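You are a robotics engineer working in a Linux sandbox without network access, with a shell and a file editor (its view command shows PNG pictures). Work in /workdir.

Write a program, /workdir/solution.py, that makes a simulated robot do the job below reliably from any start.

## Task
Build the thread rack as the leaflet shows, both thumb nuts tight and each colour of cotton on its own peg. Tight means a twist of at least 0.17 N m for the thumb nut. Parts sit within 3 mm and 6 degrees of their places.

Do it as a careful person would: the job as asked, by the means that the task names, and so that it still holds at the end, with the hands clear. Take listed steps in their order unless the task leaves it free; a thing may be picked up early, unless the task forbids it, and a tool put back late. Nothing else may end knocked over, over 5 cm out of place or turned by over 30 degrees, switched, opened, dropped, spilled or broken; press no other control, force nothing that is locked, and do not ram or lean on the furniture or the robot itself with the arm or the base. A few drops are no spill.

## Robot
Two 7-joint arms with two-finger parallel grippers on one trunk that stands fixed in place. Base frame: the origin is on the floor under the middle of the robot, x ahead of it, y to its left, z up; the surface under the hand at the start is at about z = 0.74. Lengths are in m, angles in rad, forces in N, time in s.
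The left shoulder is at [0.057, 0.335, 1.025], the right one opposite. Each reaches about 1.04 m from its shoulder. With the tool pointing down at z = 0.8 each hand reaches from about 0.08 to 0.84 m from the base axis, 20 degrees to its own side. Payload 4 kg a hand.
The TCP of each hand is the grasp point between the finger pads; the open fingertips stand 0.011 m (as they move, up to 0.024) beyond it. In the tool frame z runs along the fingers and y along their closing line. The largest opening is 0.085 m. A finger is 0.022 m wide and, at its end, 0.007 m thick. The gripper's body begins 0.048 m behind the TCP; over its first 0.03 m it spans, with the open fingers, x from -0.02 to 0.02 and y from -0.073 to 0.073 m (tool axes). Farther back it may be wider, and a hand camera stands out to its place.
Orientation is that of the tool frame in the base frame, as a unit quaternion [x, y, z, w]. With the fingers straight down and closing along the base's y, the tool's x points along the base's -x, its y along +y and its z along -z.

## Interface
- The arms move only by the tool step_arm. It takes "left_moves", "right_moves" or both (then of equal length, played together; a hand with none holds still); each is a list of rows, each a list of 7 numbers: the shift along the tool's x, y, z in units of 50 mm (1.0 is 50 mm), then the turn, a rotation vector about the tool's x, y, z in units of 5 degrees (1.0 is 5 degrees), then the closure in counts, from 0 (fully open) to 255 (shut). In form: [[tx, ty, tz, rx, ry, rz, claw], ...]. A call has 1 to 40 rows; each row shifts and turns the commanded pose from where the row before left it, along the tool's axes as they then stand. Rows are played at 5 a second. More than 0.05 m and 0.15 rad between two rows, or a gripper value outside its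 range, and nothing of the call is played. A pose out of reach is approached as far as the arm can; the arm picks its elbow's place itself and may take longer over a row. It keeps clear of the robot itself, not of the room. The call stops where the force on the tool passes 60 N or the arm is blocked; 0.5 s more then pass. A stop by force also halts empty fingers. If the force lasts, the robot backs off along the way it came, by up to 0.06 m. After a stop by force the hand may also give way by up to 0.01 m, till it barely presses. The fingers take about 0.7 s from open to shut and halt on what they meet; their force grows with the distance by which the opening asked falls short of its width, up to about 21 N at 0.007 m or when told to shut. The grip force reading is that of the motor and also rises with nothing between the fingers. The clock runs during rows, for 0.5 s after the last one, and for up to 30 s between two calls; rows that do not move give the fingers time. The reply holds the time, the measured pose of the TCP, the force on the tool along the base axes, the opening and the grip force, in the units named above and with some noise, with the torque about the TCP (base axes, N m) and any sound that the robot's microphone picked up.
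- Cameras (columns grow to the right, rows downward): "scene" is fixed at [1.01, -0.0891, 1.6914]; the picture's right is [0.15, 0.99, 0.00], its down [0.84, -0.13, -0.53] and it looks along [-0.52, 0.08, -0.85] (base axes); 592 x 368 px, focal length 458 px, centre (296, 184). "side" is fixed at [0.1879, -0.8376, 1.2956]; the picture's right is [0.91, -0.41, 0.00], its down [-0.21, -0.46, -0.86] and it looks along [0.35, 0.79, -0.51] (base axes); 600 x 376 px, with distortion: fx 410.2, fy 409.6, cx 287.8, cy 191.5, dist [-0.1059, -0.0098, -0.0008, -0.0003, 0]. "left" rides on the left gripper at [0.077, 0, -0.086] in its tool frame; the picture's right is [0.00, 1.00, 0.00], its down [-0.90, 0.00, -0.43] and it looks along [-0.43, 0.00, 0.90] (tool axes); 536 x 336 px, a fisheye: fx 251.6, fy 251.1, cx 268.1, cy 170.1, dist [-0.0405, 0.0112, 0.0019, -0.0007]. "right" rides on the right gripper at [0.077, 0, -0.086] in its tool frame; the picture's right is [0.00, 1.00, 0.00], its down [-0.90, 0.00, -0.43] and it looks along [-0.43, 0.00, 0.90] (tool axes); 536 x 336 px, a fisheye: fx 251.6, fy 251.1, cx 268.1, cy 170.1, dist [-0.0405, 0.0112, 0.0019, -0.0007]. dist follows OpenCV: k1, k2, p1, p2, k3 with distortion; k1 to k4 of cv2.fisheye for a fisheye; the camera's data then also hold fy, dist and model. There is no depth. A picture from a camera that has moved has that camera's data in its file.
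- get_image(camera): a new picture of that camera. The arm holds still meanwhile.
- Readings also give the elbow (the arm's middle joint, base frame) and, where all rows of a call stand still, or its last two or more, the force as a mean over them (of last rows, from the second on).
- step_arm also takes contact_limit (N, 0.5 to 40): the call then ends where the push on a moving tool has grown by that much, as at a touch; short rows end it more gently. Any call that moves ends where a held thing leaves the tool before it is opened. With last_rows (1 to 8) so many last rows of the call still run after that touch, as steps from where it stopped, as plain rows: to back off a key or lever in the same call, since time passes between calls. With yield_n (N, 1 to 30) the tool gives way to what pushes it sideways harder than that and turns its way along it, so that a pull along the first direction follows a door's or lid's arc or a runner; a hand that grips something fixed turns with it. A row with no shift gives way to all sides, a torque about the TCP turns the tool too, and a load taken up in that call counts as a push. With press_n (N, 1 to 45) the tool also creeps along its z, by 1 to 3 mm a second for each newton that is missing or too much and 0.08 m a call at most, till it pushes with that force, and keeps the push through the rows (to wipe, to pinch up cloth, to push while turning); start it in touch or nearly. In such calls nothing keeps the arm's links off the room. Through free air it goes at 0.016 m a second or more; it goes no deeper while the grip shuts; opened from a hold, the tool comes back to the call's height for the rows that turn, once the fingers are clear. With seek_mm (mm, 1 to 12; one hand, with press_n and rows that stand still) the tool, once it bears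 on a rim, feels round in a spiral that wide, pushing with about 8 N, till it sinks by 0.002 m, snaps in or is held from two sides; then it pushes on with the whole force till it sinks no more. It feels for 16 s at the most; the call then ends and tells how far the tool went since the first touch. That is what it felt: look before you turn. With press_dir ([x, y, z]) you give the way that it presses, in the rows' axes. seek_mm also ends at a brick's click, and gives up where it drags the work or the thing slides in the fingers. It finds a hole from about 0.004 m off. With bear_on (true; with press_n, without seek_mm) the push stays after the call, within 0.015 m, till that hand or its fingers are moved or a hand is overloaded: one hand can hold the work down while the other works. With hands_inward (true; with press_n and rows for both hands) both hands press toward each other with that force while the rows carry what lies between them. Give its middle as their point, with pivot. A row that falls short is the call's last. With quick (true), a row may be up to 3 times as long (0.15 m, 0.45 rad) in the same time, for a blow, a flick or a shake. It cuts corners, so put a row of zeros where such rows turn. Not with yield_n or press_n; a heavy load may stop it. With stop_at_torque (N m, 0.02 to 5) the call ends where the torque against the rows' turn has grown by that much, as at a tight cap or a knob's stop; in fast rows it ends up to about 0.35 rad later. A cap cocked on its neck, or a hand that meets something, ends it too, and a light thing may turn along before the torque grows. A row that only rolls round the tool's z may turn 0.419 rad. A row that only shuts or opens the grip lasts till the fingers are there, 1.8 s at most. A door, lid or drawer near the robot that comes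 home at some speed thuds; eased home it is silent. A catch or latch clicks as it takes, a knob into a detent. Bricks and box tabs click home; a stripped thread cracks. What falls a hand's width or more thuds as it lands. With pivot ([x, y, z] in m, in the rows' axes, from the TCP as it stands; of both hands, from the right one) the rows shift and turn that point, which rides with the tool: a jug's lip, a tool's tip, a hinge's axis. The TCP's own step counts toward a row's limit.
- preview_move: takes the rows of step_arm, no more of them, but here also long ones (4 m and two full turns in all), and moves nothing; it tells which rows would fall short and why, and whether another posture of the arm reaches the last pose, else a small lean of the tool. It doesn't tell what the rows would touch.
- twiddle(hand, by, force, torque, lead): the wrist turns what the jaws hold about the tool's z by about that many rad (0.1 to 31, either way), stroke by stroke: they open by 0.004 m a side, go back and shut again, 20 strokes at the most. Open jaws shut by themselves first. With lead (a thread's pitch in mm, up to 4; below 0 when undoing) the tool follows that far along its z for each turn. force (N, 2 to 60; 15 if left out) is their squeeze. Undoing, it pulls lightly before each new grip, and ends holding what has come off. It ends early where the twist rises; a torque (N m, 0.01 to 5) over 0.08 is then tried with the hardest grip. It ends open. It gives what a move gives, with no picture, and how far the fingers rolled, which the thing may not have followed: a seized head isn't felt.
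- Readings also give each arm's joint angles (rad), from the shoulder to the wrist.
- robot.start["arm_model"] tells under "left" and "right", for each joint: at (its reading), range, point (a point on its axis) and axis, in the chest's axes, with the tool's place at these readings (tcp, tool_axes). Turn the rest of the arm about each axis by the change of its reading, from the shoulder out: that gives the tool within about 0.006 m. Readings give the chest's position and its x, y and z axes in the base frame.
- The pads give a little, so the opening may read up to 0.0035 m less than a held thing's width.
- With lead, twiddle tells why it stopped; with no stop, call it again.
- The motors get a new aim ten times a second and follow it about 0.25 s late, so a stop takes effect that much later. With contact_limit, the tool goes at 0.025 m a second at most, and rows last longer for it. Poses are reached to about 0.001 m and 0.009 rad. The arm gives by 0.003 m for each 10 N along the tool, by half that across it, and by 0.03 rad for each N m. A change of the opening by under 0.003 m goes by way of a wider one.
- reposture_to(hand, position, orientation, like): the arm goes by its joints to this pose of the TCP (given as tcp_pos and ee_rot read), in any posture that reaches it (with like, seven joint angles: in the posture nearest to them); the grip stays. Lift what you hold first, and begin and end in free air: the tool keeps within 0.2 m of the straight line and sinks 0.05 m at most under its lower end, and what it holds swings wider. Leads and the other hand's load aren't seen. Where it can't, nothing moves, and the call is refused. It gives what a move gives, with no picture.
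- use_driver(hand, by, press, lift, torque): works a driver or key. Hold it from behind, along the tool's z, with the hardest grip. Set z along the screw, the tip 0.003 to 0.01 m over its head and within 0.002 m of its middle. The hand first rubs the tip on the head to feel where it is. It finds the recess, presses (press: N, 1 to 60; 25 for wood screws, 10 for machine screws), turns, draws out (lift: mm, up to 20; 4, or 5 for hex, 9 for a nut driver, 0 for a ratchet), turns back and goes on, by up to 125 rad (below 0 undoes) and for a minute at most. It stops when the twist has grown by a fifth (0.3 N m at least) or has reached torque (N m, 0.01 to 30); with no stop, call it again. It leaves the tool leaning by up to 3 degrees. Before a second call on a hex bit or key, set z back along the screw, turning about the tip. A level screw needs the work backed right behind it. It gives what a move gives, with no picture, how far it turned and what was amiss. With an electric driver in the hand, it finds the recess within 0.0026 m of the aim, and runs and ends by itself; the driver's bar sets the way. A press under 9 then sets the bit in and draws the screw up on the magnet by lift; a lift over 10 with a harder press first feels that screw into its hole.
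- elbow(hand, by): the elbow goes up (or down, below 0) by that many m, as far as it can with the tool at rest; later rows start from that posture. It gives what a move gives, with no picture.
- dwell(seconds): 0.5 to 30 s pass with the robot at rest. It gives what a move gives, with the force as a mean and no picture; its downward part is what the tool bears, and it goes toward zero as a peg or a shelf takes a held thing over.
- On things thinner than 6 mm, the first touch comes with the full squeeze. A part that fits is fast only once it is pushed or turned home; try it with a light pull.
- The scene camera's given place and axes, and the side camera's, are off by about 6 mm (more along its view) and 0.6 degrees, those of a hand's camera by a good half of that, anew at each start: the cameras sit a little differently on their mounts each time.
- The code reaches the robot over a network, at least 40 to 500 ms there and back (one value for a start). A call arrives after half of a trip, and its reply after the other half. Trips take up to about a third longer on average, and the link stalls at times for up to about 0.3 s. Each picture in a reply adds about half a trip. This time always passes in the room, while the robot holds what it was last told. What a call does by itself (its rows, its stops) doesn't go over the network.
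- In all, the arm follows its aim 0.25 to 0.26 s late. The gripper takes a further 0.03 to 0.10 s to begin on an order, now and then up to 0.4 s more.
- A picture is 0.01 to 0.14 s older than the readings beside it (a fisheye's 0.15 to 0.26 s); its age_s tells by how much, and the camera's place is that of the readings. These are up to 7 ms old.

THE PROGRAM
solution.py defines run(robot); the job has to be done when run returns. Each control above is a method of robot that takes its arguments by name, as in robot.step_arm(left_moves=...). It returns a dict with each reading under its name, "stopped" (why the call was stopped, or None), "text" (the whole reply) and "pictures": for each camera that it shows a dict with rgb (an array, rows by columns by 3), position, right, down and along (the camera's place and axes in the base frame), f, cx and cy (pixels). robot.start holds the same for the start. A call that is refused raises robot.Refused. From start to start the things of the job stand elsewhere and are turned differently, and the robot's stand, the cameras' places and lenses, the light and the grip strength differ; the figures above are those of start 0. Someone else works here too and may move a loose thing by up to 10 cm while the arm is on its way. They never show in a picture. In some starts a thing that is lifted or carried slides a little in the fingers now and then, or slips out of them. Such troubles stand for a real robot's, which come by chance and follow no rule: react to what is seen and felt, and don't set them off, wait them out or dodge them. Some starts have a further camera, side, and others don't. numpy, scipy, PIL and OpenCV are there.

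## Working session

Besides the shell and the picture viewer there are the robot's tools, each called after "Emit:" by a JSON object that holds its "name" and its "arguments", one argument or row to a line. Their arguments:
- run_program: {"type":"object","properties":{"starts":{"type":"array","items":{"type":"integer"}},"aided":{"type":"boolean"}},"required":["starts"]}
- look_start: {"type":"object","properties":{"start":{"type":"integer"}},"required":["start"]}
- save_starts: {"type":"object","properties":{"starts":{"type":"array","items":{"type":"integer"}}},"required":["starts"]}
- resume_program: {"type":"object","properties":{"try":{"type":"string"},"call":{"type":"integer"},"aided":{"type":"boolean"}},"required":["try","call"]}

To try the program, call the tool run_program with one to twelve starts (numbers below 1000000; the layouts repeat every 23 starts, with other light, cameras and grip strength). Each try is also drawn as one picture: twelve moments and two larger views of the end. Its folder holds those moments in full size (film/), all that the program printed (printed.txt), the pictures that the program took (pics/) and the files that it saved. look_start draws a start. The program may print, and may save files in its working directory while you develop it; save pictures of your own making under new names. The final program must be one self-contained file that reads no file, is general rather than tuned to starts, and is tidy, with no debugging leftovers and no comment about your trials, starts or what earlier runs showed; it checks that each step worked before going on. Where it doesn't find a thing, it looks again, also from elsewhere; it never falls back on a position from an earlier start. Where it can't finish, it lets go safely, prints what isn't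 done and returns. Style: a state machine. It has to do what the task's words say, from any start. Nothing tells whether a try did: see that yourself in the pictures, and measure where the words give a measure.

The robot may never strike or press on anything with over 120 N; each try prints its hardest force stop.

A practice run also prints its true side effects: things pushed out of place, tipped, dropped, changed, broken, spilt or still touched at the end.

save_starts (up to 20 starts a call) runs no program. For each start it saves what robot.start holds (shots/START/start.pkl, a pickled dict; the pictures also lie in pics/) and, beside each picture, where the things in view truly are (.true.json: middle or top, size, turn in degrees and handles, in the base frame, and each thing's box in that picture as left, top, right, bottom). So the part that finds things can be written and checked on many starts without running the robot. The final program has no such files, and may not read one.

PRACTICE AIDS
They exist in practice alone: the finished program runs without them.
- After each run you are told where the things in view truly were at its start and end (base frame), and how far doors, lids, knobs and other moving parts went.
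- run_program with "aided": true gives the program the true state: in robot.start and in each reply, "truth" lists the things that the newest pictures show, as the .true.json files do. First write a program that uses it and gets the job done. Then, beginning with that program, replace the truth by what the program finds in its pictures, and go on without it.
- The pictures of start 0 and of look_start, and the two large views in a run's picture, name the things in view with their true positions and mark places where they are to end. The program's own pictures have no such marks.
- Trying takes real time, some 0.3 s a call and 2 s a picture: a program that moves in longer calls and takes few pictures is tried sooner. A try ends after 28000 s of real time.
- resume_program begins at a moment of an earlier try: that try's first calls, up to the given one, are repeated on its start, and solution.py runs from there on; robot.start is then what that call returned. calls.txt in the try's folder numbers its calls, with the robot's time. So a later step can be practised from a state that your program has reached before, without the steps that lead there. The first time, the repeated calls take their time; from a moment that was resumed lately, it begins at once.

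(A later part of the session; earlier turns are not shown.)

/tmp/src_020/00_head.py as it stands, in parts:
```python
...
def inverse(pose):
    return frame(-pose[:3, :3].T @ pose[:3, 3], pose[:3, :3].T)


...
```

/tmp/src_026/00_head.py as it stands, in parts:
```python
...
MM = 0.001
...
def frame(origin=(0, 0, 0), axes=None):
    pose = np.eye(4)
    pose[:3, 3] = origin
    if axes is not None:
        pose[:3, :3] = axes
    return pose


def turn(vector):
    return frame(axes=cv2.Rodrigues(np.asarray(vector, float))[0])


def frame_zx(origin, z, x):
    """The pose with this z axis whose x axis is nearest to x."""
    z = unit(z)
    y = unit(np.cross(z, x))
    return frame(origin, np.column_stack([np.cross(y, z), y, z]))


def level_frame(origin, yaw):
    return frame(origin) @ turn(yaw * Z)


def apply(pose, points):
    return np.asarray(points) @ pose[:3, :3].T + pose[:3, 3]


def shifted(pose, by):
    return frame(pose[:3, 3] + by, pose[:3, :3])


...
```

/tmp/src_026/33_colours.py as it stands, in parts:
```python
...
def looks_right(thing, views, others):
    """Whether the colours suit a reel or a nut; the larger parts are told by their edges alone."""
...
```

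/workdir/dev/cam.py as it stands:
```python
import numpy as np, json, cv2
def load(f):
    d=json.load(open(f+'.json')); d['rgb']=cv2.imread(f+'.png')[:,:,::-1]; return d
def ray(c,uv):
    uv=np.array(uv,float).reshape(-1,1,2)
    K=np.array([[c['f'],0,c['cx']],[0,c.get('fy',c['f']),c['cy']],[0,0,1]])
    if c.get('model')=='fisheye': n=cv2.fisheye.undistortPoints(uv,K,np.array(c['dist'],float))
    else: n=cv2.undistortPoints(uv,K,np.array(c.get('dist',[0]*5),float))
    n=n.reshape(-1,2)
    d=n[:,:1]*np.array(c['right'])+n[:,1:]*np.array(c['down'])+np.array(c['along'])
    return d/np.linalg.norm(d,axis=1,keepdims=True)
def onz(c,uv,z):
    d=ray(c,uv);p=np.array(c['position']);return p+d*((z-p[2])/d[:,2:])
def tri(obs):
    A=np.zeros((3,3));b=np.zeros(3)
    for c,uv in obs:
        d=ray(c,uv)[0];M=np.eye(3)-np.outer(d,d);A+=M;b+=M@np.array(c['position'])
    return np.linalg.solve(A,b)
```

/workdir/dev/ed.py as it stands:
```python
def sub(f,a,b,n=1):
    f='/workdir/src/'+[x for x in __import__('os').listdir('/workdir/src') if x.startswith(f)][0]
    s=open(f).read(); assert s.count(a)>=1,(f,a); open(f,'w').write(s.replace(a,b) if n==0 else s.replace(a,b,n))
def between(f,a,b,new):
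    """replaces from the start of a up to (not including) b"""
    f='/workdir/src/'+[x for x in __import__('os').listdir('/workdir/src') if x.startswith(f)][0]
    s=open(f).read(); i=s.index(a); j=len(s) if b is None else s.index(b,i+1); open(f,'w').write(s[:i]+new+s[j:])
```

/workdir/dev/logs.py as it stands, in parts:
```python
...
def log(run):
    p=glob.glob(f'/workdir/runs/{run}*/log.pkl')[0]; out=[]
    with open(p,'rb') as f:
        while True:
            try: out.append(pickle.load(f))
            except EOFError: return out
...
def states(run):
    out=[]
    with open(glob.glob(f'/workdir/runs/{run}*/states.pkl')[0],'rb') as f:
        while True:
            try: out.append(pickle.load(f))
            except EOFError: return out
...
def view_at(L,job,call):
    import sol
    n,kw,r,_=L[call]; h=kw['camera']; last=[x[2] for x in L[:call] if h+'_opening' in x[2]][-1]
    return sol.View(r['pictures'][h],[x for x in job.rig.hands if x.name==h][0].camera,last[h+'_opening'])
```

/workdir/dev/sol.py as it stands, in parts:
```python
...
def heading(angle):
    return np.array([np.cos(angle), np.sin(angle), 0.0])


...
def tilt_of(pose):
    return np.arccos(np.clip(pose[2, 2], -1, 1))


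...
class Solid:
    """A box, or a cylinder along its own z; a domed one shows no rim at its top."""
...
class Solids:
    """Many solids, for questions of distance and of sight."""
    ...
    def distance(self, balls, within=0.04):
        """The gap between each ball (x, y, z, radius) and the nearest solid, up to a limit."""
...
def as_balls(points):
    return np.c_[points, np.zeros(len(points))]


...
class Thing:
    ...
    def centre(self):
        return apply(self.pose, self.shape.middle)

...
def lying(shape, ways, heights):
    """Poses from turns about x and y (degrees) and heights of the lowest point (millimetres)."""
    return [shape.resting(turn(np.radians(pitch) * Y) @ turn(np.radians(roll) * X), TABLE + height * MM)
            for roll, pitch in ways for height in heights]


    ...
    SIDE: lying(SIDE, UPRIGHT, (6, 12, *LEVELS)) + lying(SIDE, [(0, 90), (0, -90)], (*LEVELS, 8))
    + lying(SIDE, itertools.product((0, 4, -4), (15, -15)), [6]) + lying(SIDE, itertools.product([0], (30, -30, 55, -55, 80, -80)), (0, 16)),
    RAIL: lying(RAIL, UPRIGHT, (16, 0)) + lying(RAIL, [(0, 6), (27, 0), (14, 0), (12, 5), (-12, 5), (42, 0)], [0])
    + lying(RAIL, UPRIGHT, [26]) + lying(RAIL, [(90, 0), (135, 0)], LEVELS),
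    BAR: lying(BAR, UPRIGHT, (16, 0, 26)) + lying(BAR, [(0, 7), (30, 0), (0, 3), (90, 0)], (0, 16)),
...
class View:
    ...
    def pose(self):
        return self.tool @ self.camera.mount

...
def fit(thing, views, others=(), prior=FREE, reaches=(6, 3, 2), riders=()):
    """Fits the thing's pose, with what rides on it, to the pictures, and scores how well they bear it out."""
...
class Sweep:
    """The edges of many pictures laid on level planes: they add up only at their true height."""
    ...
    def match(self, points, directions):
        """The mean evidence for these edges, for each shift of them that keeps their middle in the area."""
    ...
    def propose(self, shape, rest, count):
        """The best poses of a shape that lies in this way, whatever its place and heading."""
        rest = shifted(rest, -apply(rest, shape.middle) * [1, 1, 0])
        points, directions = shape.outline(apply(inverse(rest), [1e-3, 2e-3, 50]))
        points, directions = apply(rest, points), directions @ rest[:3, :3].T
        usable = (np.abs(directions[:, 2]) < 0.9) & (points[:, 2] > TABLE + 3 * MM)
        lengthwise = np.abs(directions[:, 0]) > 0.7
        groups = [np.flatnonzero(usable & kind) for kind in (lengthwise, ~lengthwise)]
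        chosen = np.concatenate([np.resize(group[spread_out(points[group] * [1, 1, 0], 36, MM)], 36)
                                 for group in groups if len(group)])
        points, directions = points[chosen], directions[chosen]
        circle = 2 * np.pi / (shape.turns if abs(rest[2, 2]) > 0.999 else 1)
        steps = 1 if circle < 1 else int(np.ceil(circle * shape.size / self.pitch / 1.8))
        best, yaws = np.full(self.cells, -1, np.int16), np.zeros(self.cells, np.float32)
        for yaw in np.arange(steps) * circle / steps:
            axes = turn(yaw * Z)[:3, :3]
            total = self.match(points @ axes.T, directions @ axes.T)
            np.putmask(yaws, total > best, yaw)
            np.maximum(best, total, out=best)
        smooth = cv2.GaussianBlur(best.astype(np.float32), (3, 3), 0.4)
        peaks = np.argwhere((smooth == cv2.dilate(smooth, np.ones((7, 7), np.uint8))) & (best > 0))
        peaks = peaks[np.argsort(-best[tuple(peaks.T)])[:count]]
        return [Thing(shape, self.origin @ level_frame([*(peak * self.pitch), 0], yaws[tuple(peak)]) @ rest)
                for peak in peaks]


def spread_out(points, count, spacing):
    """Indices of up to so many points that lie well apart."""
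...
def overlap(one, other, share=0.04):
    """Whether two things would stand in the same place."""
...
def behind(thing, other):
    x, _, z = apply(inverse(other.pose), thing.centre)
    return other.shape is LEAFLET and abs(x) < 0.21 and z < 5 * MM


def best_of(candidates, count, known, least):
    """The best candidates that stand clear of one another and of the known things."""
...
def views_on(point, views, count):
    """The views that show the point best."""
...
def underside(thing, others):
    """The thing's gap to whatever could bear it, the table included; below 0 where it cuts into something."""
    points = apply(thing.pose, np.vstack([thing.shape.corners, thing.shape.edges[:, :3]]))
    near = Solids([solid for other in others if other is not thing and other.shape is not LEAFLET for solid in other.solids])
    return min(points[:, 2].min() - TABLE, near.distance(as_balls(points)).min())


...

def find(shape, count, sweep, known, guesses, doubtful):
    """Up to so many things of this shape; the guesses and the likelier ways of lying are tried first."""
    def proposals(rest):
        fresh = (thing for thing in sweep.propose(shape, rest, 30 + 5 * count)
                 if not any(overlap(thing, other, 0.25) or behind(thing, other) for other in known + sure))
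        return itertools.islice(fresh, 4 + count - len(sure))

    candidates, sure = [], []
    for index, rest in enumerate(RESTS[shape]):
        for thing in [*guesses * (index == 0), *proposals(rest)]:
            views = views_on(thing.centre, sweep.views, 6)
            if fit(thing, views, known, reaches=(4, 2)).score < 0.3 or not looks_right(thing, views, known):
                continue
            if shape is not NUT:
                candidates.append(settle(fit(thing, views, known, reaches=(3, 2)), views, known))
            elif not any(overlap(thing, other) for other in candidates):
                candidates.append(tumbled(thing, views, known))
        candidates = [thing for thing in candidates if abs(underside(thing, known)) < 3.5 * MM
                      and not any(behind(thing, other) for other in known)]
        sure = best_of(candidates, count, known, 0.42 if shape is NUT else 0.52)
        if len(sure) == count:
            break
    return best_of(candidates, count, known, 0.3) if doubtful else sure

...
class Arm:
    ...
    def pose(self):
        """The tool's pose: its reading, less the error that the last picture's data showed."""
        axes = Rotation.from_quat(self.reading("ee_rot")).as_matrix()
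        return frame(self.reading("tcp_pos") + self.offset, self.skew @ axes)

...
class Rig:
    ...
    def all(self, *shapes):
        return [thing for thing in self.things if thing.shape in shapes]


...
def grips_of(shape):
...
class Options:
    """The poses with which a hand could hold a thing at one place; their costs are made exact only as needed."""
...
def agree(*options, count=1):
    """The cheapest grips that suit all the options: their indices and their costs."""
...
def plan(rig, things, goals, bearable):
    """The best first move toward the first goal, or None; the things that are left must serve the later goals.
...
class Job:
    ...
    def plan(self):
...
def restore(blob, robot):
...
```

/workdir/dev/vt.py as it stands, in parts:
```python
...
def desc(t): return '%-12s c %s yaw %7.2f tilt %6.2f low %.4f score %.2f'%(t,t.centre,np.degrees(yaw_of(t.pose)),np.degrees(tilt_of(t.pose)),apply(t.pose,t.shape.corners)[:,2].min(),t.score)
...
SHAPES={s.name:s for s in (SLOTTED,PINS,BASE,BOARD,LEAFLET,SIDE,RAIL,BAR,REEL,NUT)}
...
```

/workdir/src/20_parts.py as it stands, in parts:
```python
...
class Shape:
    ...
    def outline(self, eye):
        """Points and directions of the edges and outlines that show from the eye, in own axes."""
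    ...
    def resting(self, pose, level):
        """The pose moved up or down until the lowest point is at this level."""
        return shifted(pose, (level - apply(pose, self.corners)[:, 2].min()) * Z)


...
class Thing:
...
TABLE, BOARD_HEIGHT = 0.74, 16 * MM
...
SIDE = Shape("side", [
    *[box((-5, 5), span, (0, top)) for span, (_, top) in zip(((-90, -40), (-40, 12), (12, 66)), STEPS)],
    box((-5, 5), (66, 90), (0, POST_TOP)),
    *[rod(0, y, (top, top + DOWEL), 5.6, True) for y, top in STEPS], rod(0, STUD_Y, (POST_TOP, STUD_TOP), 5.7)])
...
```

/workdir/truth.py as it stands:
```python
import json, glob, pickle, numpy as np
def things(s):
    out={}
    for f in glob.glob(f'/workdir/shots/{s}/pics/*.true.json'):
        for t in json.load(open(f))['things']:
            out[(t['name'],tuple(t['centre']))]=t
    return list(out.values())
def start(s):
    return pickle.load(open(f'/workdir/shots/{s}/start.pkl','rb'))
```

View /workdir/v/a.png

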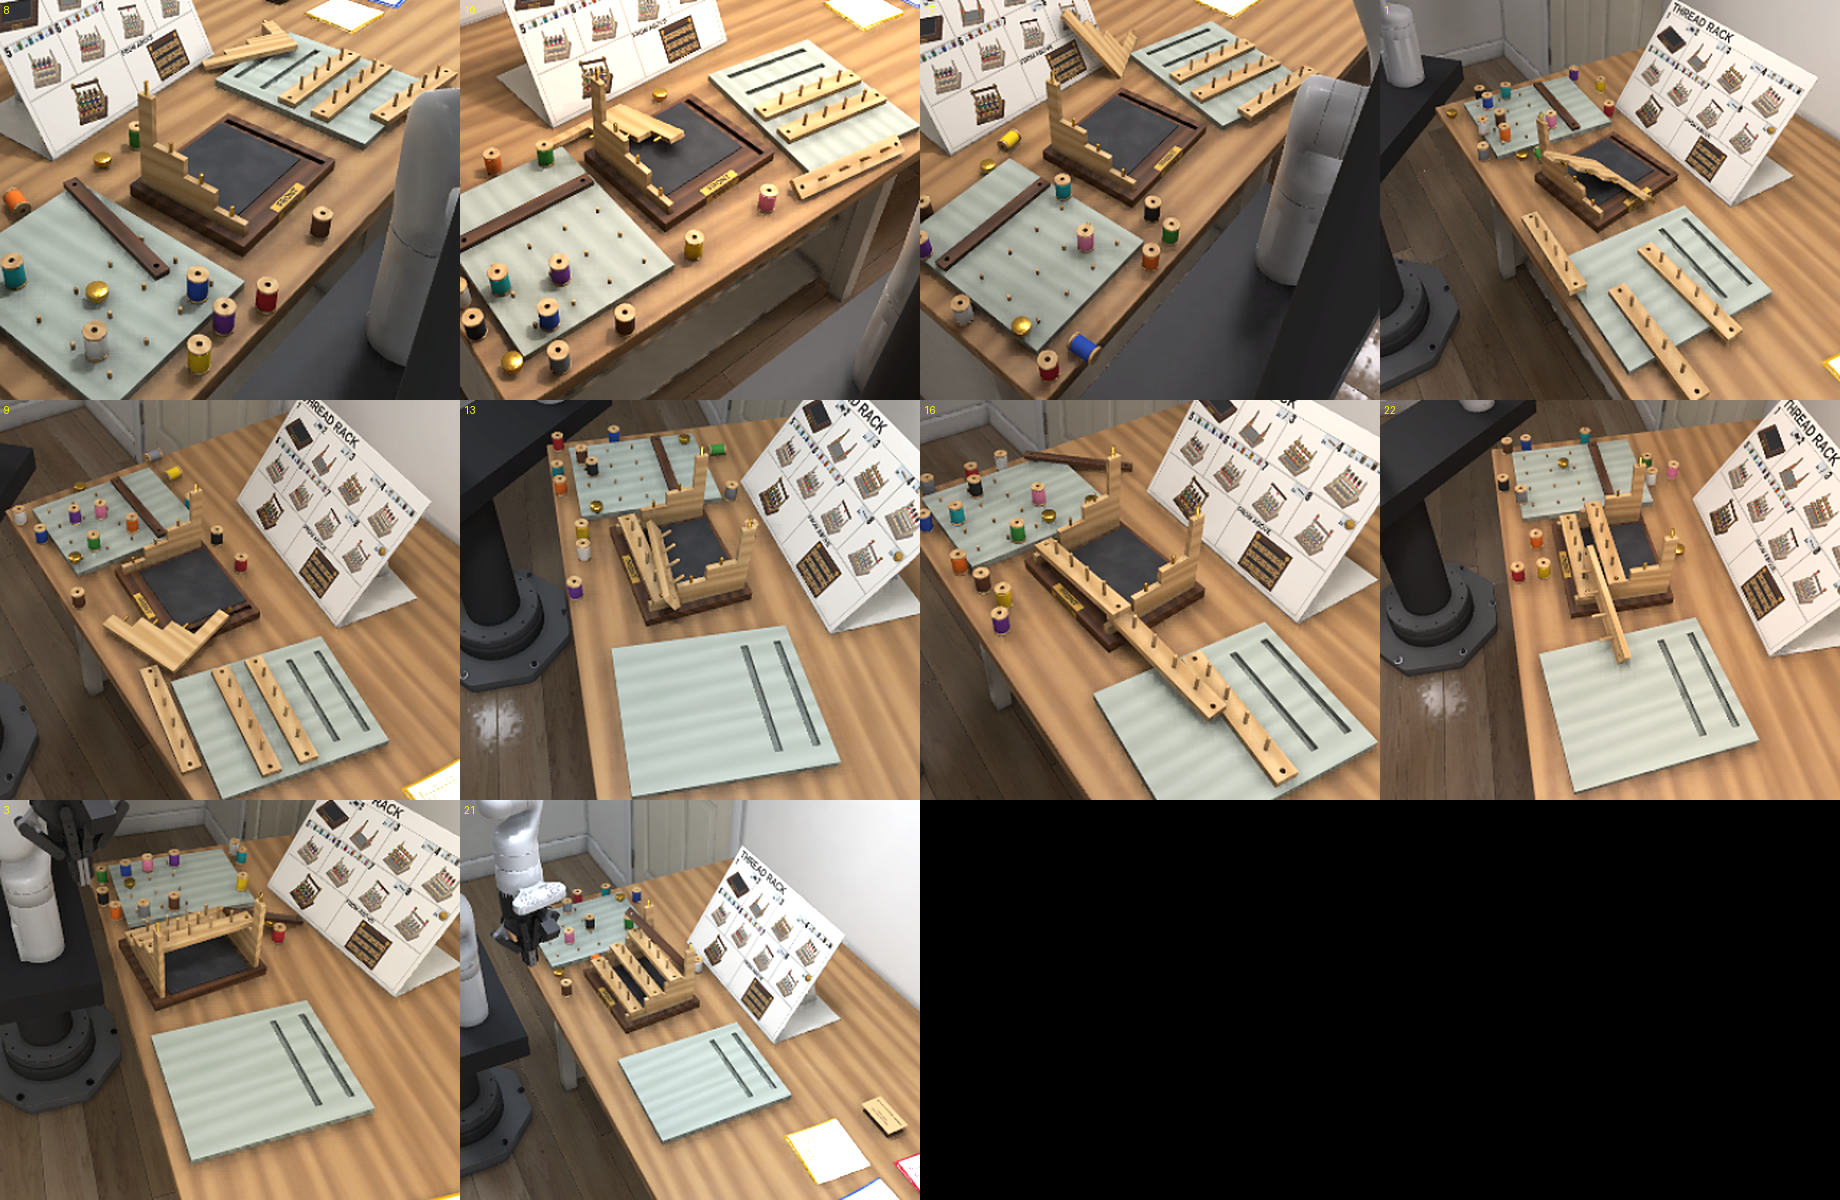

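```bash
cd /workdir; for s in 13 16 22 3 21; do echo "--- $s"; awk '/DROP (bottom|middle|top|tie)/{p=1} p' runs/027_start$s/notes.txt | grep -E "DROP|found|plan .* pitch|TROUBLE|locate|astray|HOME" | awk -v s=$s '(s==3||s==21){if(/DROP tie/)q=1; if(!q)next} {print}' | cut -c1-150 | head -$([ $s = 3 -o $s = 21 ] && echo 5 || echo 20); done; tail -12 runs/027_start13/notes.txt | cut -c1-170
```

```text
--- 13
 459.1 c284 p95 DROP middle rail 9 14 [ 708.4 -121.5  880.7]
 462.8 c287 p95 TROUBLE LAB DROP
 476.4 c303 p102 found rail 1 []
 559.8 c368 p130 found rail 1 []
 559.8 c368 p130 plan middle rail right 5.50 pitch 15.00 grip [-28.6  -0.   30.6] from [ 815.6 -267.6  775. ] stop None
 595.0 c380 p133 locate 0.59 384 [-0.8 -0.  -0.  -0.  -0.   0.4]
 596.9 c382 p134 locate 0.60 754 [ 0.2 -0.4 -0.  -0.  -0.  -0.2]
 600.7 c385 p135 locate 0.59 769 [ 0.1 -0.2  0.  -0.  -0.  -0.2]
 604.9 c388 p136 locate 0.52 726 [ 0.1  0.1  0.  -0.  -0.   0.1]
 608.8 c391 p137 locate 0.48 619 [ 0.6 -1.8  0.   0.   0.  -0.5]
 612.6 c394 p138 locate 0.58 616 [0.3 0.4 0.  0.  0.  0.2]
 616.4 c397 p139 locate 0.57 564 [0.2 0.  0.  0.  0.  0.1]
 619.9 c400 p140 locate 0.52 538 [-0.2  0.2  0.   0.   0.  -0. ]
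 623.8 c403 p141 locate 0.46 536 [-0.2 -0.1  0.   0.   0.  -0.1]
 628.8 c406 p142 locate 0.58 530 [-1.2  1.   0.   0.  -0.   0.1]
 632.8 c409 p143 locate 0.47 517 [-0.  0.  0.  0. -0.  0.]
 637.2 c412 p144 locate 0.48 519 [-0.8  0.9  0.   0.   0.   0.7]
 641.1 c415 p145 locate 0.48 498 [-0.4  0.7  0.   0.  -0.   0.3]
 645.3 c418 p146 locate 0.47 501 [-0.3  0.7  0.   0.  -0.   0.3]
 649.5 c421 p147 locate 0.41 497 [-0.5  0.1  0.   0.  -0.   0.1]
--- 16
 539.5 c292 p93 DROP bottom rail 6 14 [799.8 -61.4 878.8]
 543.7 c295 p93 TROUBLE LAB DROP
 564.5 c311 p100 found rail 1 []
 645.2 c374 p128 found rail 1 [(0.36, [944, -84, 758], 161)]
 645.2 c374 p128 plan bottom rail right 4.87 pitch 15.00 grip [-6.6  0.  30.6] from [ 775.  -173.7  775. ] stop None
 673.8 c385 p131 locate 0.64 230 [-0.2 -0.3  0.   0.  -0.  -0.1]
 675.9 c387 p132 locate 0.66 468 [ 0.1  0.1  0.   0.  -0.  -0. ]
 681.3 c390 p133 locate 0.54 461 [ 0.2  0.1 -0.   0.   0.  -0. ]
 687.2 c393 p134 locate 0.49 414 [ 2.5 -2.1  0.   0.   0.   0.1]
 692.1 c396 p135 locate 0.54 368 [-2.3  2.   0.   0.   0.  -0. ]
 696.2 c399 p136 locate 0.62 323 [-0.1 -0.2  0.   0.  -0.   0.2]
 699.2 c402 p137 locate 0.61 286 [ 0.2 -0.2  0.   0.   0.  -0. ]
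 704.7 c405 p138 locate 0.60 308 [ 0.   0.1  0.   0.   0.  -0.1]
 709.0 c408 p139 locate 0.61 338 [-0.1  0.1  0.  -0.  -0.  -0. ]
 714.3 c411 p140 locate 0.61 325 [-0.  -0.1  0.   0.  -0.  -0. ]
 718.5 c414 p141 locate 0.53 298 [-0.1  0.1 -0.  -0.  -0.  -0. ]
 727.6 c417 p142 locate 0.50 286 [-0.   1.  -0.  -0.   0.   0.1]
 735.1 c420 p143 locate 0.48 252 [ 1.5  0.9 -0.  -0.  -0.   0.7]
 738.2 c423 p144 locate 0.50 234 [-0.2 -0.6 -0.  -0.   0.  -0.1]
 741.1 c426 p145 locate 0.50 235 [-0.6 -1.2  0.   0.  -0.  -0.3]
--- 22
 486.0 c315 p107 DROP top rail 13 18 [751.7 -60.7 914. ]
 490.0 c318 p107 TROUBLE LAB DROP
 503.4 c333 p114 found rail 1 [(0.63, [752, -108, 799], 88)]
 503.4 c333 p114 plan top rail right 9.05 pitch 60.12 grip [22.  10.4 42.9] from [ 752.  -108.7  799.7] stop None
 510.9 c337 p115 TROUBLE the rail is not where it was
 526.9 c354 p122 found rail 1 []
 607.8 c418 p150 found rail 1 [(0.41, [751, -106, 801], 94)]
 607.8 c418 p150 plan top rail right 12.97 pitch 65.32 grip [22.  10.4 42.9] from [ 751.5 -107.   801.7] stop None
 635.6 c424 p151 TROUBLE the rail is not where it was
 650.1 c440 p158 found rail 1 []
 725.3 c501 p186 found rail 1 [(0.44, [753, -103, 799], 104)]
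 725.3 c501 p186 plan top rail right 19.17 pitch 75.29 grip [22.  10.4 42.9] from [ 753.7 -103.4  799.8] stop None
 753.8 c508 p187 TROUBLE the rail is not where it was
 770.3 c524 p194 found rail 1 []
 844.8 c588 p222 found rail 1 [(0.38, [755, -102, 802], 110)]
 844.8 c588 p222 plan top rail right 22.29 pitch 82.05 grip [22.  10.4 42.9] from [ 755.6 -102.5  802.4] stop None
 884.1 c595 p223 TROUBLE the rail is not where it was
 901.1 c612 p230 found rail 1 []
 999.9 c682 p258 found rail 1 [(0.37, [363, 284, 773], 90)]
 999.9 c682 p258 TROUBLE no way was found to carry the top rail
--- 3
 473.7 c329 p122 DROP tie bar 13 17 [ 410.4 -462.6  956.3]
 477.5 c332 p122 TROUBLE LAB DROP
 500.3 c352 p129 found tie bar 1 [(0.64, [326, -378, 771], 6)]
 500.3 c352 p129 TROUBLE no way was found to carry the tie bar
 556.2 c410 p157 TROUBLE no way was found to carry the tie bar
--- 21
 496.5 c341 p124 DROP tie bar 16 23 [ 535.6 -332.7  991.2]
 500.0 c344 p124 TROUBLE LAB DROP
 520.4 c364 p131 found tie bar 1 []
 574.0 c421 p159 found tie bar 1 [(0.4, [581, -772, 766], 48)]
 574.0 c421 p159 TROUBLE no way was found to carry the tie bar
 803.2 c541 p186 hold rail firm 0.69 82 [-0.2 -0.8  0.  -1.  -0.   0.7] loose 0.70 80 [ 0.1 -0.8 -0.6 -1.3 -0.3  0.6]
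 803.2 c541 p186 == place middle rail cpu 63
 811.6 c546 p187 hold rail firm 0.67 85 [-0.1 -0.6  0.  -0.8 -0.   0.7] loose 0.71 80 [ 0.5 -0.7 -0.8 -1.  -0.5  0.7]
 811.6 c546 p187 locate 0.27 268 [-1.  -0.2  0.  -0.  -0.   0.4]
 811.6 c546 p187 TROUBLE the base is not where it was
 811.6 c546 p187 == finish middle rail cpu 63
 816.3 c548 p187 not there right [-128.6  115.8  137.1  -53.    -1.1  -82.3] [ 0.4  1.2  0.2  0.  -0.1  2.   0.5]
 817.4 c549 p187 not there right [-127.6  112.6  132.2  -52.5   -0.8  -78.6] [ 0.3  1.2  0.2  0.  -0.1  2.   0.6]
 817.4 c549 p187 afresh right [ 0.3  1.2  0.2  0.  -0.1  2.   0.6]
 831.4 c553 p187 not there right [-159.9 -275.9  124.9  -20.9   13.2  -60. ] [-0.5  1.2 -0.5  0.2  0.1  2.   1.5]
 832.4 c554 p187 not there right [-155.9 -269.1  121.4  -20.5   12.7  -57.9] [-0.5  1.3 -0.5  0.1  0.1  2.1  1.5]
 838.7 c556 p187 real 1276.37 began 09:30:18
```

```bash
cd /workdir/dev; cat > u3.py <<'EOF'
# caches the searches after the lab drops: views, known things, sought
from vt import *
from logs import *
import pickle,io
def case(run,name):
    """the job at the first search_near after the drop of this part, and the calls that the search spans"""
    notes=open(glob.glob(f'/workdir/runs/{run}/notes.txt')[0]).read().splitlines()
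    c=[int(l.split()[1][1:]) for l in notes if 'DROP' in l and name in l and 'TROUBLE' not in l][0]
    S=states(run); i=[k for k,s in enumerate(S) if s[0]>=c and s[1]=='search_near'][0]
    L=log(run); job=sol.restore(S[i][3],None)
    V=[view_at(L,job,k) for k in range(S[i][0],S[i+1][0]+1) if L[k][0]=='get_image']
    W=[view_at(L,job,k) for k in range(S[i+1][0]+1,S[i+2][0]+1) if L[k][0]=='get_image'] if S[i+1][1]=='search_all' else []
    return job,V,W
if __name__=='__main__':
    for s in (1,3,4,6,8,9,10,13,16,17,21,22):
        for name in ('side','rail','bar'):
            try: job,V,W=case(f'027_start{s}',name)
            except IndexError: continue
            known=[(t.shape.name,t.pose,t.placed,t.colour) for t in job.rig.things if t is not job.sought]
            pickle.dump((known,(job.sought.shape.name,job.sought.pose),V,W,job.rig.area),open(f'/tmp/drop_{s}_{name}.pkl','wb'))
            print(s,name,len(V),len(W),end='; ')
EOF
time python3 u3.py 2>&1 | tail -5 | cut -c1-600; cat b10.py | head -40
```

```text
3 side 7 0; 3 rail 7 0; 3 bar 7 0; 4 side 7 0; 4 rail 7 0; 4 bar 7 0; 6 side 7 0; 6 rail 7 0; 6 bar 7 0; 8 side 7 0; 9 side 7 28; 10 side 7 0; 13 side 7 0; 13 rail 7 28; 16 side 7 0; 16 rail 7 28; 17 side 7 28; 21 side 7 0; 21 rail 7 0; 21 bar 7 28; 22 side 7 0; 22 rail 7 0; 
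from pl import *
def upto(s,name):
    rig=rig_of(s); S=leaflet_steps(); S[0].part=rig.all(BASE)[0]
    for st in S[1:]:
        things=[t for t in rig.all(st.shape) if not t.placed and t.colour==st.colour]
        if st.name==name: return rig,st,things
        if st.shape in (RAIL,SIDE,NUT):
            m=cheapest(carry(h,t,t.pose,st.goal,grips_of(t.shape)) for t in things for h in rig.hands); t=m.thing if m else things[0]
        else: t=things[0]
        t.pose=st.goal; t.placed=True; st.part=t
def why(s,name):
    rig,st,things=upto(s,name)
    for t in things:
        print(s,desc(t),'goal',st.goal[:3,3].round(3))
        print('   near',[(str(o),round(Solids(o.solids).distance(as_balls(apply(t.pose,t.shape.edges[:,:3]))).min()/MM)) for o in rig.things if o is not t and Solids(o.solids).distance(as_balls(apply(t.pose,t.shape.edges[:,:3]))).min()<.03])
        for h in rig.hands:
            for p in (t.pose,st.goal):
                o=Options(h,t,p,grips_of(t.shape)); r,c=agree(o,count=150); print('   ',h.name,'reach',np.isfinite(o.awkward).any(1).sum(),'free',len(r),c[:1].round(1),sorted(set(np.round(np.degrees(np.pi-np.arccos(o.grips.poses[r,2,2]))).astype(int).tolist())))
if __name__=='__main__':
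  for a in sys.argv[1:]: why(*a.split(':'))
real	0m8.358s
user	0m2.105s
sys	0m2.051s
```

```bash
cd /workdir/dev; sed -i "s#glob.glob(f'/workdir/runs/{run}\*/log.pkl')\[0\]#(glob.glob(f'/workdir/runs/{run}/log.pkl')+glob.glob(f'/workdir/runs/{run}*/log.pkl'))[0]#; s#glob.glob(f'/workdir/runs/{run}\*/states.pkl')\[0\]#(glob.glob(f'/workdir/runs/{run}/states.pkl')+glob.glob(f'/workdir/runs/{run}*/states.pkl'))[0]#" logs.py; python3 u3.py | cut -c1-80; grep -n -A10 "def orientations" ../src/00_head.py; sed -n 1,45p ../src/20_parts.py; sed -n 60,85p ../src/33_colours.py
cat > u4.py <<'EOF'
from vt import *
import pickle
def load_case(n):
    known,(sn,sp),V,W,area=pickle.load(open(f'/tmp/drop_{n}.pkl','rb'))
    K=[Thing(SHAPES[a],p,placed=pl,colour=c) for a,p,pl,c in known]
    return K,Thing(SHAPES[sn],sp),V,W,area
def ups(n):
    k=np.arange(n)+.5; z=1-2*k/n; a=k*2.39996
    return np.c_[np.sqrt(1-z*z)*np.cos(a),np.sqrt(1-z*z)*np.sin(a),z]
def scored(sw,shape,rest,count):
    rest = shifted(rest, -apply(rest, shape.middle) * [1, 1, 0])
    points, directions = shape.outline(apply(inverse(rest), [1e-3, 2e-3, 50]))
    points, directions = apply(rest, points), directions @ rest[:3, :3].T
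    usable = (np.abs(directions[:, 2]) < 0.9) & (points[:, 2] > TABLE + 3 * MM)
    idx=np.flatnonzero(usable); chosen=np.resize(idx[spread_out(points[idx]*[1,1,0],54,MM)],54)
    points, directions = points[chosen], directions[chosen]
    circle=2*np.pi; steps=int(np.ceil(circle * shape.size / sw.pitch / 1.8))
    best, yaws = np.full(sw.cells, -1, np.int16), np.zeros(sw.cells, np.float32)
    for yaw in np.arange(steps) * circle / steps:
        axes = turn(yaw * Z)[:3, :3]
        total = sw.match(points @ axes.T, directions @ axes.T)
        np.putmask(yaws, total > best, yaw); np.maximum(best, total, out=best)
    smooth = cv2.GaussianBlur(best.astype(np.float32), (3, 3), 0.4)
    peaks = np.argwhere((smooth == cv2.dilate(smooth, np.ones((7, 7), np.uint8))) & (best > 0))
    peaks = peaks[np.argsort(-best[tuple(peaks.T)])[:count]]
    return [Thing(shape, sw.origin @ level_frame([*(peak * sw.pitch), 0], yaws[tuple(peak)]) @ rest, best[tuple(peak)]/54/7) for peak in peaks]
if __name__=='__main__':
  for n in sys.argv[1:]:
    K,sought,V,W,area=load_case(n); shape=sought.shape; t0=time.process_time()
    sw=Sweep(V,Solid(frame(sought.centre),np.array([.16,.16,.1])),4*MM)
    U=ups(200); U=U[np.abs(U[:,0])<.7] if shape is not SIDE else U
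    if shape.turns==2: U=U[U[:,0]>-.05]
    P=[]
    for u in U:
        att=inverse(frame_zx(0*Z,u,np.cross(u,[.3,.5,.81])))
        for h in (0,14,28): P+=scored(sw,shape,shape.resting(att,TABLE+h*MM),3)
    t1=time.process_time()
    P=sorted(P,key=lambda t:-t.score); P=list(itertools.islice((t for t in P if not any(overlap(t,o,.1) or behind(t,o) for o in K)),80))
    R=[]
    for i,t in enumerate(P):
        s0=t.score; views=views_on(t.centre,V,5); fit(t,views,K,reaches=(8,5,3))
        if t.score>.25: fit(t,views,K,reaches=(5,3,2))
        R.append((t.score,i,s0,t))
    R.sort(key=lambda r:-r[0]); print(n,len(U),'cpu %.0f %.0f'%(t1-t0,time.process_time()-t1))
    for s,i,s0,t in R[:4]: print('   ',i,round(s0,2),desc(t),t.seen,'under %.1f'%(underside(t,K)/MM),looks_right(t,views_on(t.centre,V,6),K))
EOF
(timeout 280 python3 u4.py 1_side 9_side 17_side > /tmp/o1 2>&1 &  timeout 280 python3 u4.py 13_rail 16_rail 21_bar 22_rail > /tmp/o2 2>&1; wait); cat /tmp/o1 /tmp/o2 | cut -c1-160
```

```text
1 side 7 28; 3 side 7 0; 3 rail 7 0; 3 bar 7 0; 4 side 7 0; 4 rail 7 0; 4 bar 7 
113:def orientations(tilts, bearings, rolls):
114-    """Orientations whose z leans from straight down by the tilts."""
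115-    return np.array([turn(tilt * heading(2 * np.pi * bearing / bearings)) @ turn(np.pi * Y)
116-                     @ turn(2 * np.pi * roll / rolls * Z)
117-                     for tilt in tilts for bearing in range(bearings if tilt else 1) for roll in range(rolls)])

# ---------------------------------------------------------------- the kit

class Shape:
    """A kind of thing: its solids, the edges that it shows and the ways in which it can lie."""

    def __init__(self, name, solids, holes=(), spacing=6, turns=1, two_ended=False):
        self.name, self.solids, self.turns = name, solids, turns
        self.body = Solids(solids)
        self.corners = np.vstack([solid.corners() for solid in solids])
        self.middle = (self.corners.min(axis=0) + self.corners.max(axis=0)) / 2
        self.size = np.linalg.norm(self.corners - self.middle, axis=1).max()
        self.symmetries = [turn(2 * np.pi * index / turns * Z) for index in range(turns)]
        if two_ended:
            flip = frame(self.middle) @ turn(np.pi * X) @ frame(-self.middle)
            self.symmetries += [flip @ symmetry for symmetry in self.symmetries]
        self.symmetries = np.array(self.symmetries)
        edges, flanks = [], []
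        for solid in solids:
            if solid.round:
                centre, (radius, _, half) = solid.pose[:3, 3], solid.half
                edges += [self.rim(centre + end * half * Z, radius) for end in ((-1,) if solid.domed else (-1, 1))]
                flanks += [[*(centre + height * Z), radius, side] for height in self.spread(half, min(spacing, 4) * MM)
                           for side in (-1, 1) if height < half - solid.domed * radius]
            else:
                edges += self.box_edges(solid, spacing * MM)
        edges = np.vstack(edges)
        holes = [self.rim(np.array(hole[:3]) * MM, hole[3] / 2 * MM) for hole in holes]
        self.edges = np.vstack([edges[self.is_crease(edges)], *holes])
        self.flanks = np.array(flanks).reshape(-1, 5)

    def balls(self):
        return np.vstack([solid.balls() for solid in self.solids])

    def core(self):
        """Points spread through the inside."""
        low, high = self.corners.min(axis=0), self.corners.max(axis=0)
        points = np.array(list(itertools.product(*[middle + self.spread(half, max(half / 6, 4 * MM))
                                                   for middle, half in zip(self.middle, (high - low) / 2)])))
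        return np.vstack([points[self.body.distance(as_balls(points)) < 0], self.body.centres])

    @staticmethod
    def spread(half, spacing):


def tone(thing, surface, views, others):
    """The tone of a surface, or None where it is not seen."""
    colours = np.vstack([colours_of(thing, surface, view, others) - view.camera.board for view in views])
    return tones(np.median(colours, axis=0)) if len(colours) >= 6 else None


def looks_right(thing, views, others):
    """Whether the colours suit a reel or a nut; the larger parts are told by their edges alone."""
    if thing.shape is NUT:
        seen = tone(thing, NUT_SURFACE, views, others)
        return seen is not None and unlike(seen, BRASS) < 2.6
    if thing.shape is REEL:
        flange, cotton = (tone(thing, surface, views, others) for surface in (FLANGE_SURFACE, COTTON_SURFACE))
        return (flange is None or unlike(flange, WOOD) < 3.5) and (flange is not None or cotton is not None) \
            and (cotton is None or min(unlike(cotton, colour) for colour in COTTONS.values()) < 3.5)
    return True


def name_colours(reels, names, views, others):
    """Gives each reel one of the names, so that they suit best as a whole."""
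    tones = [tone(reel, COTTON_SURFACE, views_on(reel.centre, views, 14), others) for reel in reels]
    cost = [[9.0 if seen is None else unlike(seen, COTTONS[name]) ** 2 for name in names] for seen in tones]
    for reel, name in zip(*linear_sum_assignment(np.reshape(cost, (len(reels), len(names))))):
        reels[reel].colour = names[name]
1_side 200 cpu 29 6
    0 0.5 side         c [ 0.4704 -0.0243  0.8123] yaw -134.82 tilt  91.79 low 0.7209 score 0.35 580 under -19.1 True
    45 0.45 side         c [ 0.5017 -0.0413  0.8104] yaw   44.93 tilt 108.11 low 0.7064 score 0.34 728 under -33.6 True
    18 0.47 side         c [ 0.4736 -0.018   0.8154] yaw -134.64 tilt 103.05 low 0.7140 score 0.34 465 under -26.0 True
    55 0.44 side         c [ 0.4738 -0.018   0.8157] yaw -134.61 tilt 102.92 low 0.7144 score 0.34 468 under -25.6 True
9_side 200 cpu 27 5
    77 0.51 side         c [ 0.6485 -0.0253  0.7713] yaw -130.87 tilt  83.97 low 0.7544 score 0.71 1015 under -5.6 True
    5 0.62 side         c [ 0.6485 -0.0253  0.7714] yaw -130.87 tilt  83.97 low 0.7544 score 0.71 1015 under -5.6 True
    16 0.55 side         c [ 0.6485 -0.0253  0.7714] yaw -130.86 tilt  83.97 low 0.7544 score 0.71 1015 under -5.6 True
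    4 0.65 side         c [ 0.6485 -0.0253  0.7714] yaw -130.86 tilt  83.97 low 0.7544 score 0.71 1015 under -5.6 True
17_side 200 cpu 26 3
    53 0.54 side         c [ 0.4049 -0.5359  0.8438] yaw   73.59 tilt 109.47 low 0.7394 score 0.62 192 under -4.8 True
    70 0.53 side         c [ 0.403  -0.5292  0.8614] yaw   73.82 tilt 134.12 low 0.7465 score 0.59 203 under -4.6 True
    37 0.55 side         c [ 0.4016 -0.5538  0.7622] yaw -106.42 tilt 148.86 low 0.7146 score 0.58 195 under -25.4 True
    36 0.55 side         c [ 0.4147 -0.5438  0.8296] yaw   73.43 tilt 100.65 low 0.7317 score 0.55 150 under -8.3 True
13_rail 73 cpu 10 5
    11 0.47 rail         c [ 0.7116 -0.1314  0.8185] yaw  132.16 tilt  32.39 low 0.7686 score 0.67 700 under 0.2 True
    2 0.5 rail         c [ 0.7116 -0.1314  0.8185] yaw  132.16 tilt  32.41 low 0.7686 score 0.67 701 under 0.2 True
    50 0.42 rail         c [ 0.7116 -0.1314  0.8185] yaw  132.16 tilt  32.40 low 0.7686 score 0.67 701 under 0.2 True
    53 0.42 rail         c [ 0.7116 -0.1314  0.8185] yaw  132.15 tilt  32.41 low 0.7686 score 0.67 701 under 0.2 True
16_rail 73 cpu 10 6
    3 0.55 rail         c [ 0.8014 -0.0639  0.798 ] yaw  132.50 tilt  12.36 low 0.7559 score 0.83 811 under -0.1 True
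    28 0.48 rail         c [ 0.8014 -0.0639  0.798 ] yaw  132.50 tilt  12.36 low 0.7559 score 0.83 811 under -0.1 True
    62 0.42 rail         c [ 0.8013 -0.064   0.7976] yaw  132.53 tilt  12.26 low 0.7556 score 0.83 642 under -0.4 True
    9 0.53 rail         c [ 0.8013 -0.064   0.7976] yaw  132.53 tilt  12.26 low 0.7556 score 0.83 639 under -0.4 True
21_bar 73 cpu 10 5
    14 0.56 tie bar      c [ 0.672  -0.4252  0.739 ] yaw   90.05 tilt 123.56 low 0.7270 score 0.91 170 under -13.0 True
    2 0.6 tie bar      c [ 0.672  -0.4252  0.7389] yaw   90.10 tilt  56.47 low 0.7266 score 0.90 152 under -13.4 True
    7 0.58 tie bar      c [ 0.6726 -0.4211  0.7403] yaw   90.04 tilt  50.28 low 0.7285 score 0.85 137 under -11.5 True
    26 0.53 tie bar      c [ 0.67   -0.4262  0.7412] yaw   92.66 tilt  59.24 low 0.7203 score 0.52 279 under -19.7 True
22_rail 73 cpu 10 5
    60 0.53 rail         c [0.6803 0.0153 0.8293] yaw  -44.75 tilt   0.77 low 0.8099 score 0.82 768 under -0.5 True
    14 0.6 rail         c [0.6803 0.0151 0.8031] yaw  -44.73 tilt 179.86 low 0.7841 score 0.81 508 under -0.6 True
    59 0.53 rail         c [0.6803 0.0151 0.8031] yaw  135.28 tilt 179.89 low 0.7840 score 0.81 491 under -0.6 True
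    13 0.6 rail         c [0.6803 0.0151 0.8031] yaw  135.27 tilt 179.86 low 0.7841 score 0.81 508 under -0.6 True
```

```bash
cd /workdir/dev; cp -r ../src /tmp/src_027; cat > e29.py <<'EOF'
from ed import *
sub('20_','''
    + lying(SIDE, itertools.product((0, 4, -4), (15, -15)), [6]) + lying(SIDE, itertools.product([0], (30, -30, 55, -55, 80, -80)), (0, 16)),
''','''
    + lying(SIDE, itertools.product((0, 4, -4), (15, -15)), [6]) + lying(SIDE, [(0, 80), (0, -80)], (0, 16)),
''')
sub('32_','''        return [Thing(shape, self.origin @ level_frame([*(peak * self.pitch), 0], yaws[tuple(peak)]) @ rest)
                for peak in peaks]''','''        return [Thing(shape, self.origin @ level_frame([*(peak * self.pitch), 0], yaws[tuple(peak)]) @ rest,
                      best[tuple(peak)] / (7 * len(points))) for peak in peaks]''')
sub('34_','''def find(shape, count, sweep''','''def any_way_round(thing, views, known):
    """Guesses for a long thing that has fallen and may lean on others in any way."""
    shape, sweep = thing.shape, Sweep(views, Solid(frame(thing.centre), np.array([0.25, 0.25, 0.1])), 4 * MM)
    spiral = np.arange(200) + 0.5
    ups = [np.sqrt(1 - z ** 2) * heading(2.4 * index) + z * Z for index, z in enumerate(1 - spiral / 100)]
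    rests = [shape.resting(inverse(frame_zx(0 * Z, up, np.cross(up, Z))), TABLE + height * MM)
             for up in ups if shape is SIDE or -0.05 < up[0] < 0.7 for height in (0, 14, 28, 42)]
    proposals = sorted((guess for rest in rests for guess in sweep.propose(shape, rest, 3)), key=lambda guess: -guess.score)
    free = (guess for guess in proposals if not any(overlap(guess, other, 0.1) or behind(guess, other) for other in known))
    guesses = [fit(guess, views_on(guess.centre, views, 6), known, reaches=(8, 5, 3, 3)) for guess in itertools.islice(free, 120)]
    return best_of([guess for guess in guesses if guess.seen > 400 and underside(guess, known) > -8 * MM], 2, known, 0.4)


def find(shape, count, sweep''')
EOF
python3 e29.py; cd ..; python3 build.py --log --nosol; cd dev; cat > u5.py <<'EOF'
from u4 import *
for n in sys.argv[1:]:
    K,sought,V,W,area=load_case(n); t0=time.process_time()
    G=any_way_round(sought,V+W,K); print(n,'cpu %.0f'%(time.process_time()-t0),sought.centre.round(3))
    for t in G: print('   ',desc(t),t.seen,'under %.1f'%(underside(t,K)/MM),[(str(o),round(underside(t,[o])/MM,1)) for o in K if underside(t,[o])<-1*MM],flush=True)
    pickle.dump([t.pose for t in G],open(f'/tmp/found_{n}.pkl','wb'))
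EOF
(timeout 400 python3 u5.py 1_side 9_side 21_bar > /tmp/o1 2>&1 &  timeout 400 python3 u5.py 17_side 13_rail 16_rail 22_rail > /tmp/o2 2>&1; wait); cat /tmp/o1 /tmp/o2 | cut -c1-200
```

```text
1_side cpu 71 [0.526 0.019 0.829]
    side         c [ 0.6886 -0.0248  0.8234] yaw -121.37 tilt  90.08 low 0.7660 score 0.70 1241 under -0.8 []
9_side cpu 79 [ 0.612 -0.102  0.83 ]
    side         c [ 0.6488 -0.0255  0.7714] yaw -130.79 tilt  83.89 low 0.7543 score 0.72 1186 under -5.8 [('rail', np.float64(-5.8))]
21_bar cpu 35 [ 0.536 -0.333  0.761]
    tie bar      c [ 0.6677 -0.4651  0.7525] yaw   90.01 tilt  83.68 low 0.7410 score 0.64 402 under 1.0 []
    tie bar      c [ 0.4058 -0.2681  0.7441] yaw    0.10 tilt  95.94 low 0.7325 score 0.44 523 under -7.5 [('leaflet', np.float64(-7.5)), ('base', np.float64(-7.5)), ('slotted board', np.float64(-7.5)
17_side cpu 72 [ 0.488 -0.448  0.837]
    side         c [ 0.6243 -0.6111  0.8298] yaw -140.02 tilt  90.17 low 0.7395 score 0.54 994 under -0.5 []
13_rail cpu 33 [ 0.709 -0.12   0.775]
    rail         c [ 0.7176 -0.1192  0.7967] yaw  132.16 tilt 148.15 low 0.7634 score 0.64 677 under -0.2 []
16_rail cpu 34 [ 0.799 -0.062  0.775]
    rail         c [ 0.8014 -0.064   0.7977] yaw  132.49 tilt  12.35 low 0.7556 score 0.84 988 under -0.4 []
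22_rail cpu 29 [ 0.753 -0.062  0.767]
    rail         c [ 0.7514 -0.1082  0.8014] yaw  141.50 tilt  88.95 low 0.7552 score 0.63 435 under -2.6 [('side', np.float64(-2.6))]
```

```bash
cd /workdir/dev; cat > u6.py <<'EOF'
from u4 import *
from logs import *
import os
def setup(n):
    s,name=n.split('_'); run=f'027_start{s}'
    notes=open(f'/workdir/runs/{run}/notes.txt').read().splitlines()
    c=[int(l.split()[1][1:]) for l in notes if 'DROP' in l and name in l and 'TROUBLE' not in l][0]
    S=states(run); st=[x for x in S if x[0]>=c and x[1]=='choose'][0]; job=sol.restore(st[3],None); rig=job.rig; shape=job.sought.shape
    before=sol.restore([x for x in S if x[0]>=c and x[1]=='search_near'][0][3],None).rig
    new=[t for t in rig.all(shape) if all(np.linalg.norm(t.centre-o.centre)>.02 for o in before.all(shape))]
    if os.path.exists(f'/tmp/found_{n}.pkl'):
        rig.things=[t for t in rig.things if t not in new]; new=[Thing(shape,pickle.load(open(f'/tmp/found_{n}.pkl','rb'))[0])]; rig.things+=new
        if n=='13_rail': new[0].pose=new[0].pose@frame((0,0,.006))@turn(np.pi*X)@frame((0,0,-.006))
    rig.shunned=[]
    return job,rig,new[0]
if __name__=='__main__':
  for n in sys.argv[1:]:
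    job,rig,t=setup(n); t0=time.process_time(); print(n,desc(t))
    print('   near',[(str(o),round(Solids(o.solids).distance(as_balls(apply(t.pose,t.shape.edges[:,:3]))).min()/MM)) for o in rig.things if o is not t and Solids(o.solids).distance(as_balls(apply(t.pose,t.shape.edges[:,:3]))).min()<.03])
    for h in rig.hands:
        o=Options(h,t,t.pose,grips_of(t.shape)); r,c=agree(o,count=150); print('   ',h.name,'reach',np.isfinite(o.awkward).any(1).sum(),'free',len(r),c[:1].round(1))
    m=plan(rig,[t],[job.step.goal],11); print('   ->',m and (m.hand.name,round(m.cost,1),m.stop is not None and (m.stop[:3,3].round(3),round(np.degrees(tilt_of(m.stop)))),round(np.degrees(np.pi-tilt_of(m.grasp))),((inverse(m.thing.pose)@m.grasp)[:3,3]/MM).round(),m.jaws),'cpu %.0f'%(time.process_time()-t0),flush=True)
EOF
(timeout 400 python3 u6.py 1_side 9_side 8_side 10_side 17_side > /tmp/o1 2>&1 &  timeout 400 python3 u6.py 13_rail 16_rail 22_rail 3_bar > /tmp/o2 2>&1; wait); cat /tmp/o1 /tmp/o2 | cut -c1-200
```

```text
1_side side         c [ 0.6886 -0.0248  0.8234] yaw -121.37 tilt  90.08 low 0.7660 score 0.00
   near [('base', 0), ('slotted board', 22), ('side', -1)]
    left reach 10 free 0 []
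    right reach 7 free 0 []
   -> None cpu 1
9_side side         c [ 0.6488 -0.0255  0.7714] yaw -130.79 tilt  83.89 low 0.7543 score 0.00
   near [('base', 1), ('slotted board', 10), ('rail', -6)]
    left reach 12 free 0 []
    right reach 21 free 17 [4.]
   -> ('right', np.float64(7.9), (array([0.653, 0.011, 0.766]), 0), 21, array([ 21.,  78., 129.]), array([0.024, 0.033])) cpu 2
8_side side         c [ 0.6326 -0.7688  0.7474] yaw   -0.37 tilt 100.40 low 0.7391 score 0.72
   near [('leaflet', 0), ('slotted board', 0)]
    left reach 0 free 0 []
    right reach 5 free 2 [6.3]
   -> None cpu 1
10_side side         c [ 0.5941 -0.2723  0.7729] yaw    3.04 tilt  90.37 low 0.7400 score 0.71
   near [('leaflet', 22), ('base', 0), ('board', 8), ('green reel', 25)]
    left reach 44 free 0 []
    right reach 29 free 0 []
   -> None cpu 0
17_side side         c [ 0.6243 -0.6111  0.8298] yaw -140.02 tilt  90.17 low 0.7395 score 0.00
   near [('leaflet', 8), ('slotted board', 29)]
    left reach 0 free 0 []
    right reach 36 free 32 [1.8]
   -> ('right', np.float64(4.3), (array([ 0.417, -0.417,  0.856]), 90), 15, array([-0., -7., 57.]), array([0.01 , 0.024])) cpu 2
13_rail rail         c [ 0.7119 -0.1317  0.8188] yaw  132.16 tilt  31.85 low 0.7685 score 0.00
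   near [('base', 30), ('slotted board', 13), ('rail', 1), ('side', 1), ('rail', 0)]
    left reach 398 free 150 [2.6]
    right reach 652 free 150 [2.4]
   -> ('right', np.float64(3.1), False, 28, array([-17.,   0.,  23.]), array([0.034, 0.043])) cpu 1
16_rail rail         c [ 0.8014 -0.064   0.7977] yaw  132.49 tilt  12.35 low 0.7556 score 0.00
   near [('slotted board', 0), ('rail', 19), ('side', 5)]
    left reach 366 free 150 [1.3]
    right reach 138 free 50 [3.9]
   -> ('left', np.float64(2.6), False, 33, array([14.,  0., 20.]), array([0.034, 0.043])) cpu 1
22_rail rail         c [ 0.7514 -0.1082  0.8014] yaw  141.50 tilt  88.95 low 0.7552 score 0.00
   near [('base', 25), ('slotted board', -1), ('side', -3), ('rail', 1), ('rail', 5)]
    left reach 0 free 0 []
    right reach 12 free 5 [7.5]
   -> ('right', np.float64(8.2), False, 60, array([-22., -10.,  43.]), array([0.0056, 0.024 ])) cpu 0
3_bar tie bar      c [ 0.3269 -0.3785  0.7717] yaw    9.43 tilt   6.49 low 0.7593 score 0.64
   near [('base', -2), ('side', -3), ('side', -2), ('rail', -1)]
    left reach 524 free 0 []
    right reach 438 free 0 []
   -> None cpu 2
```

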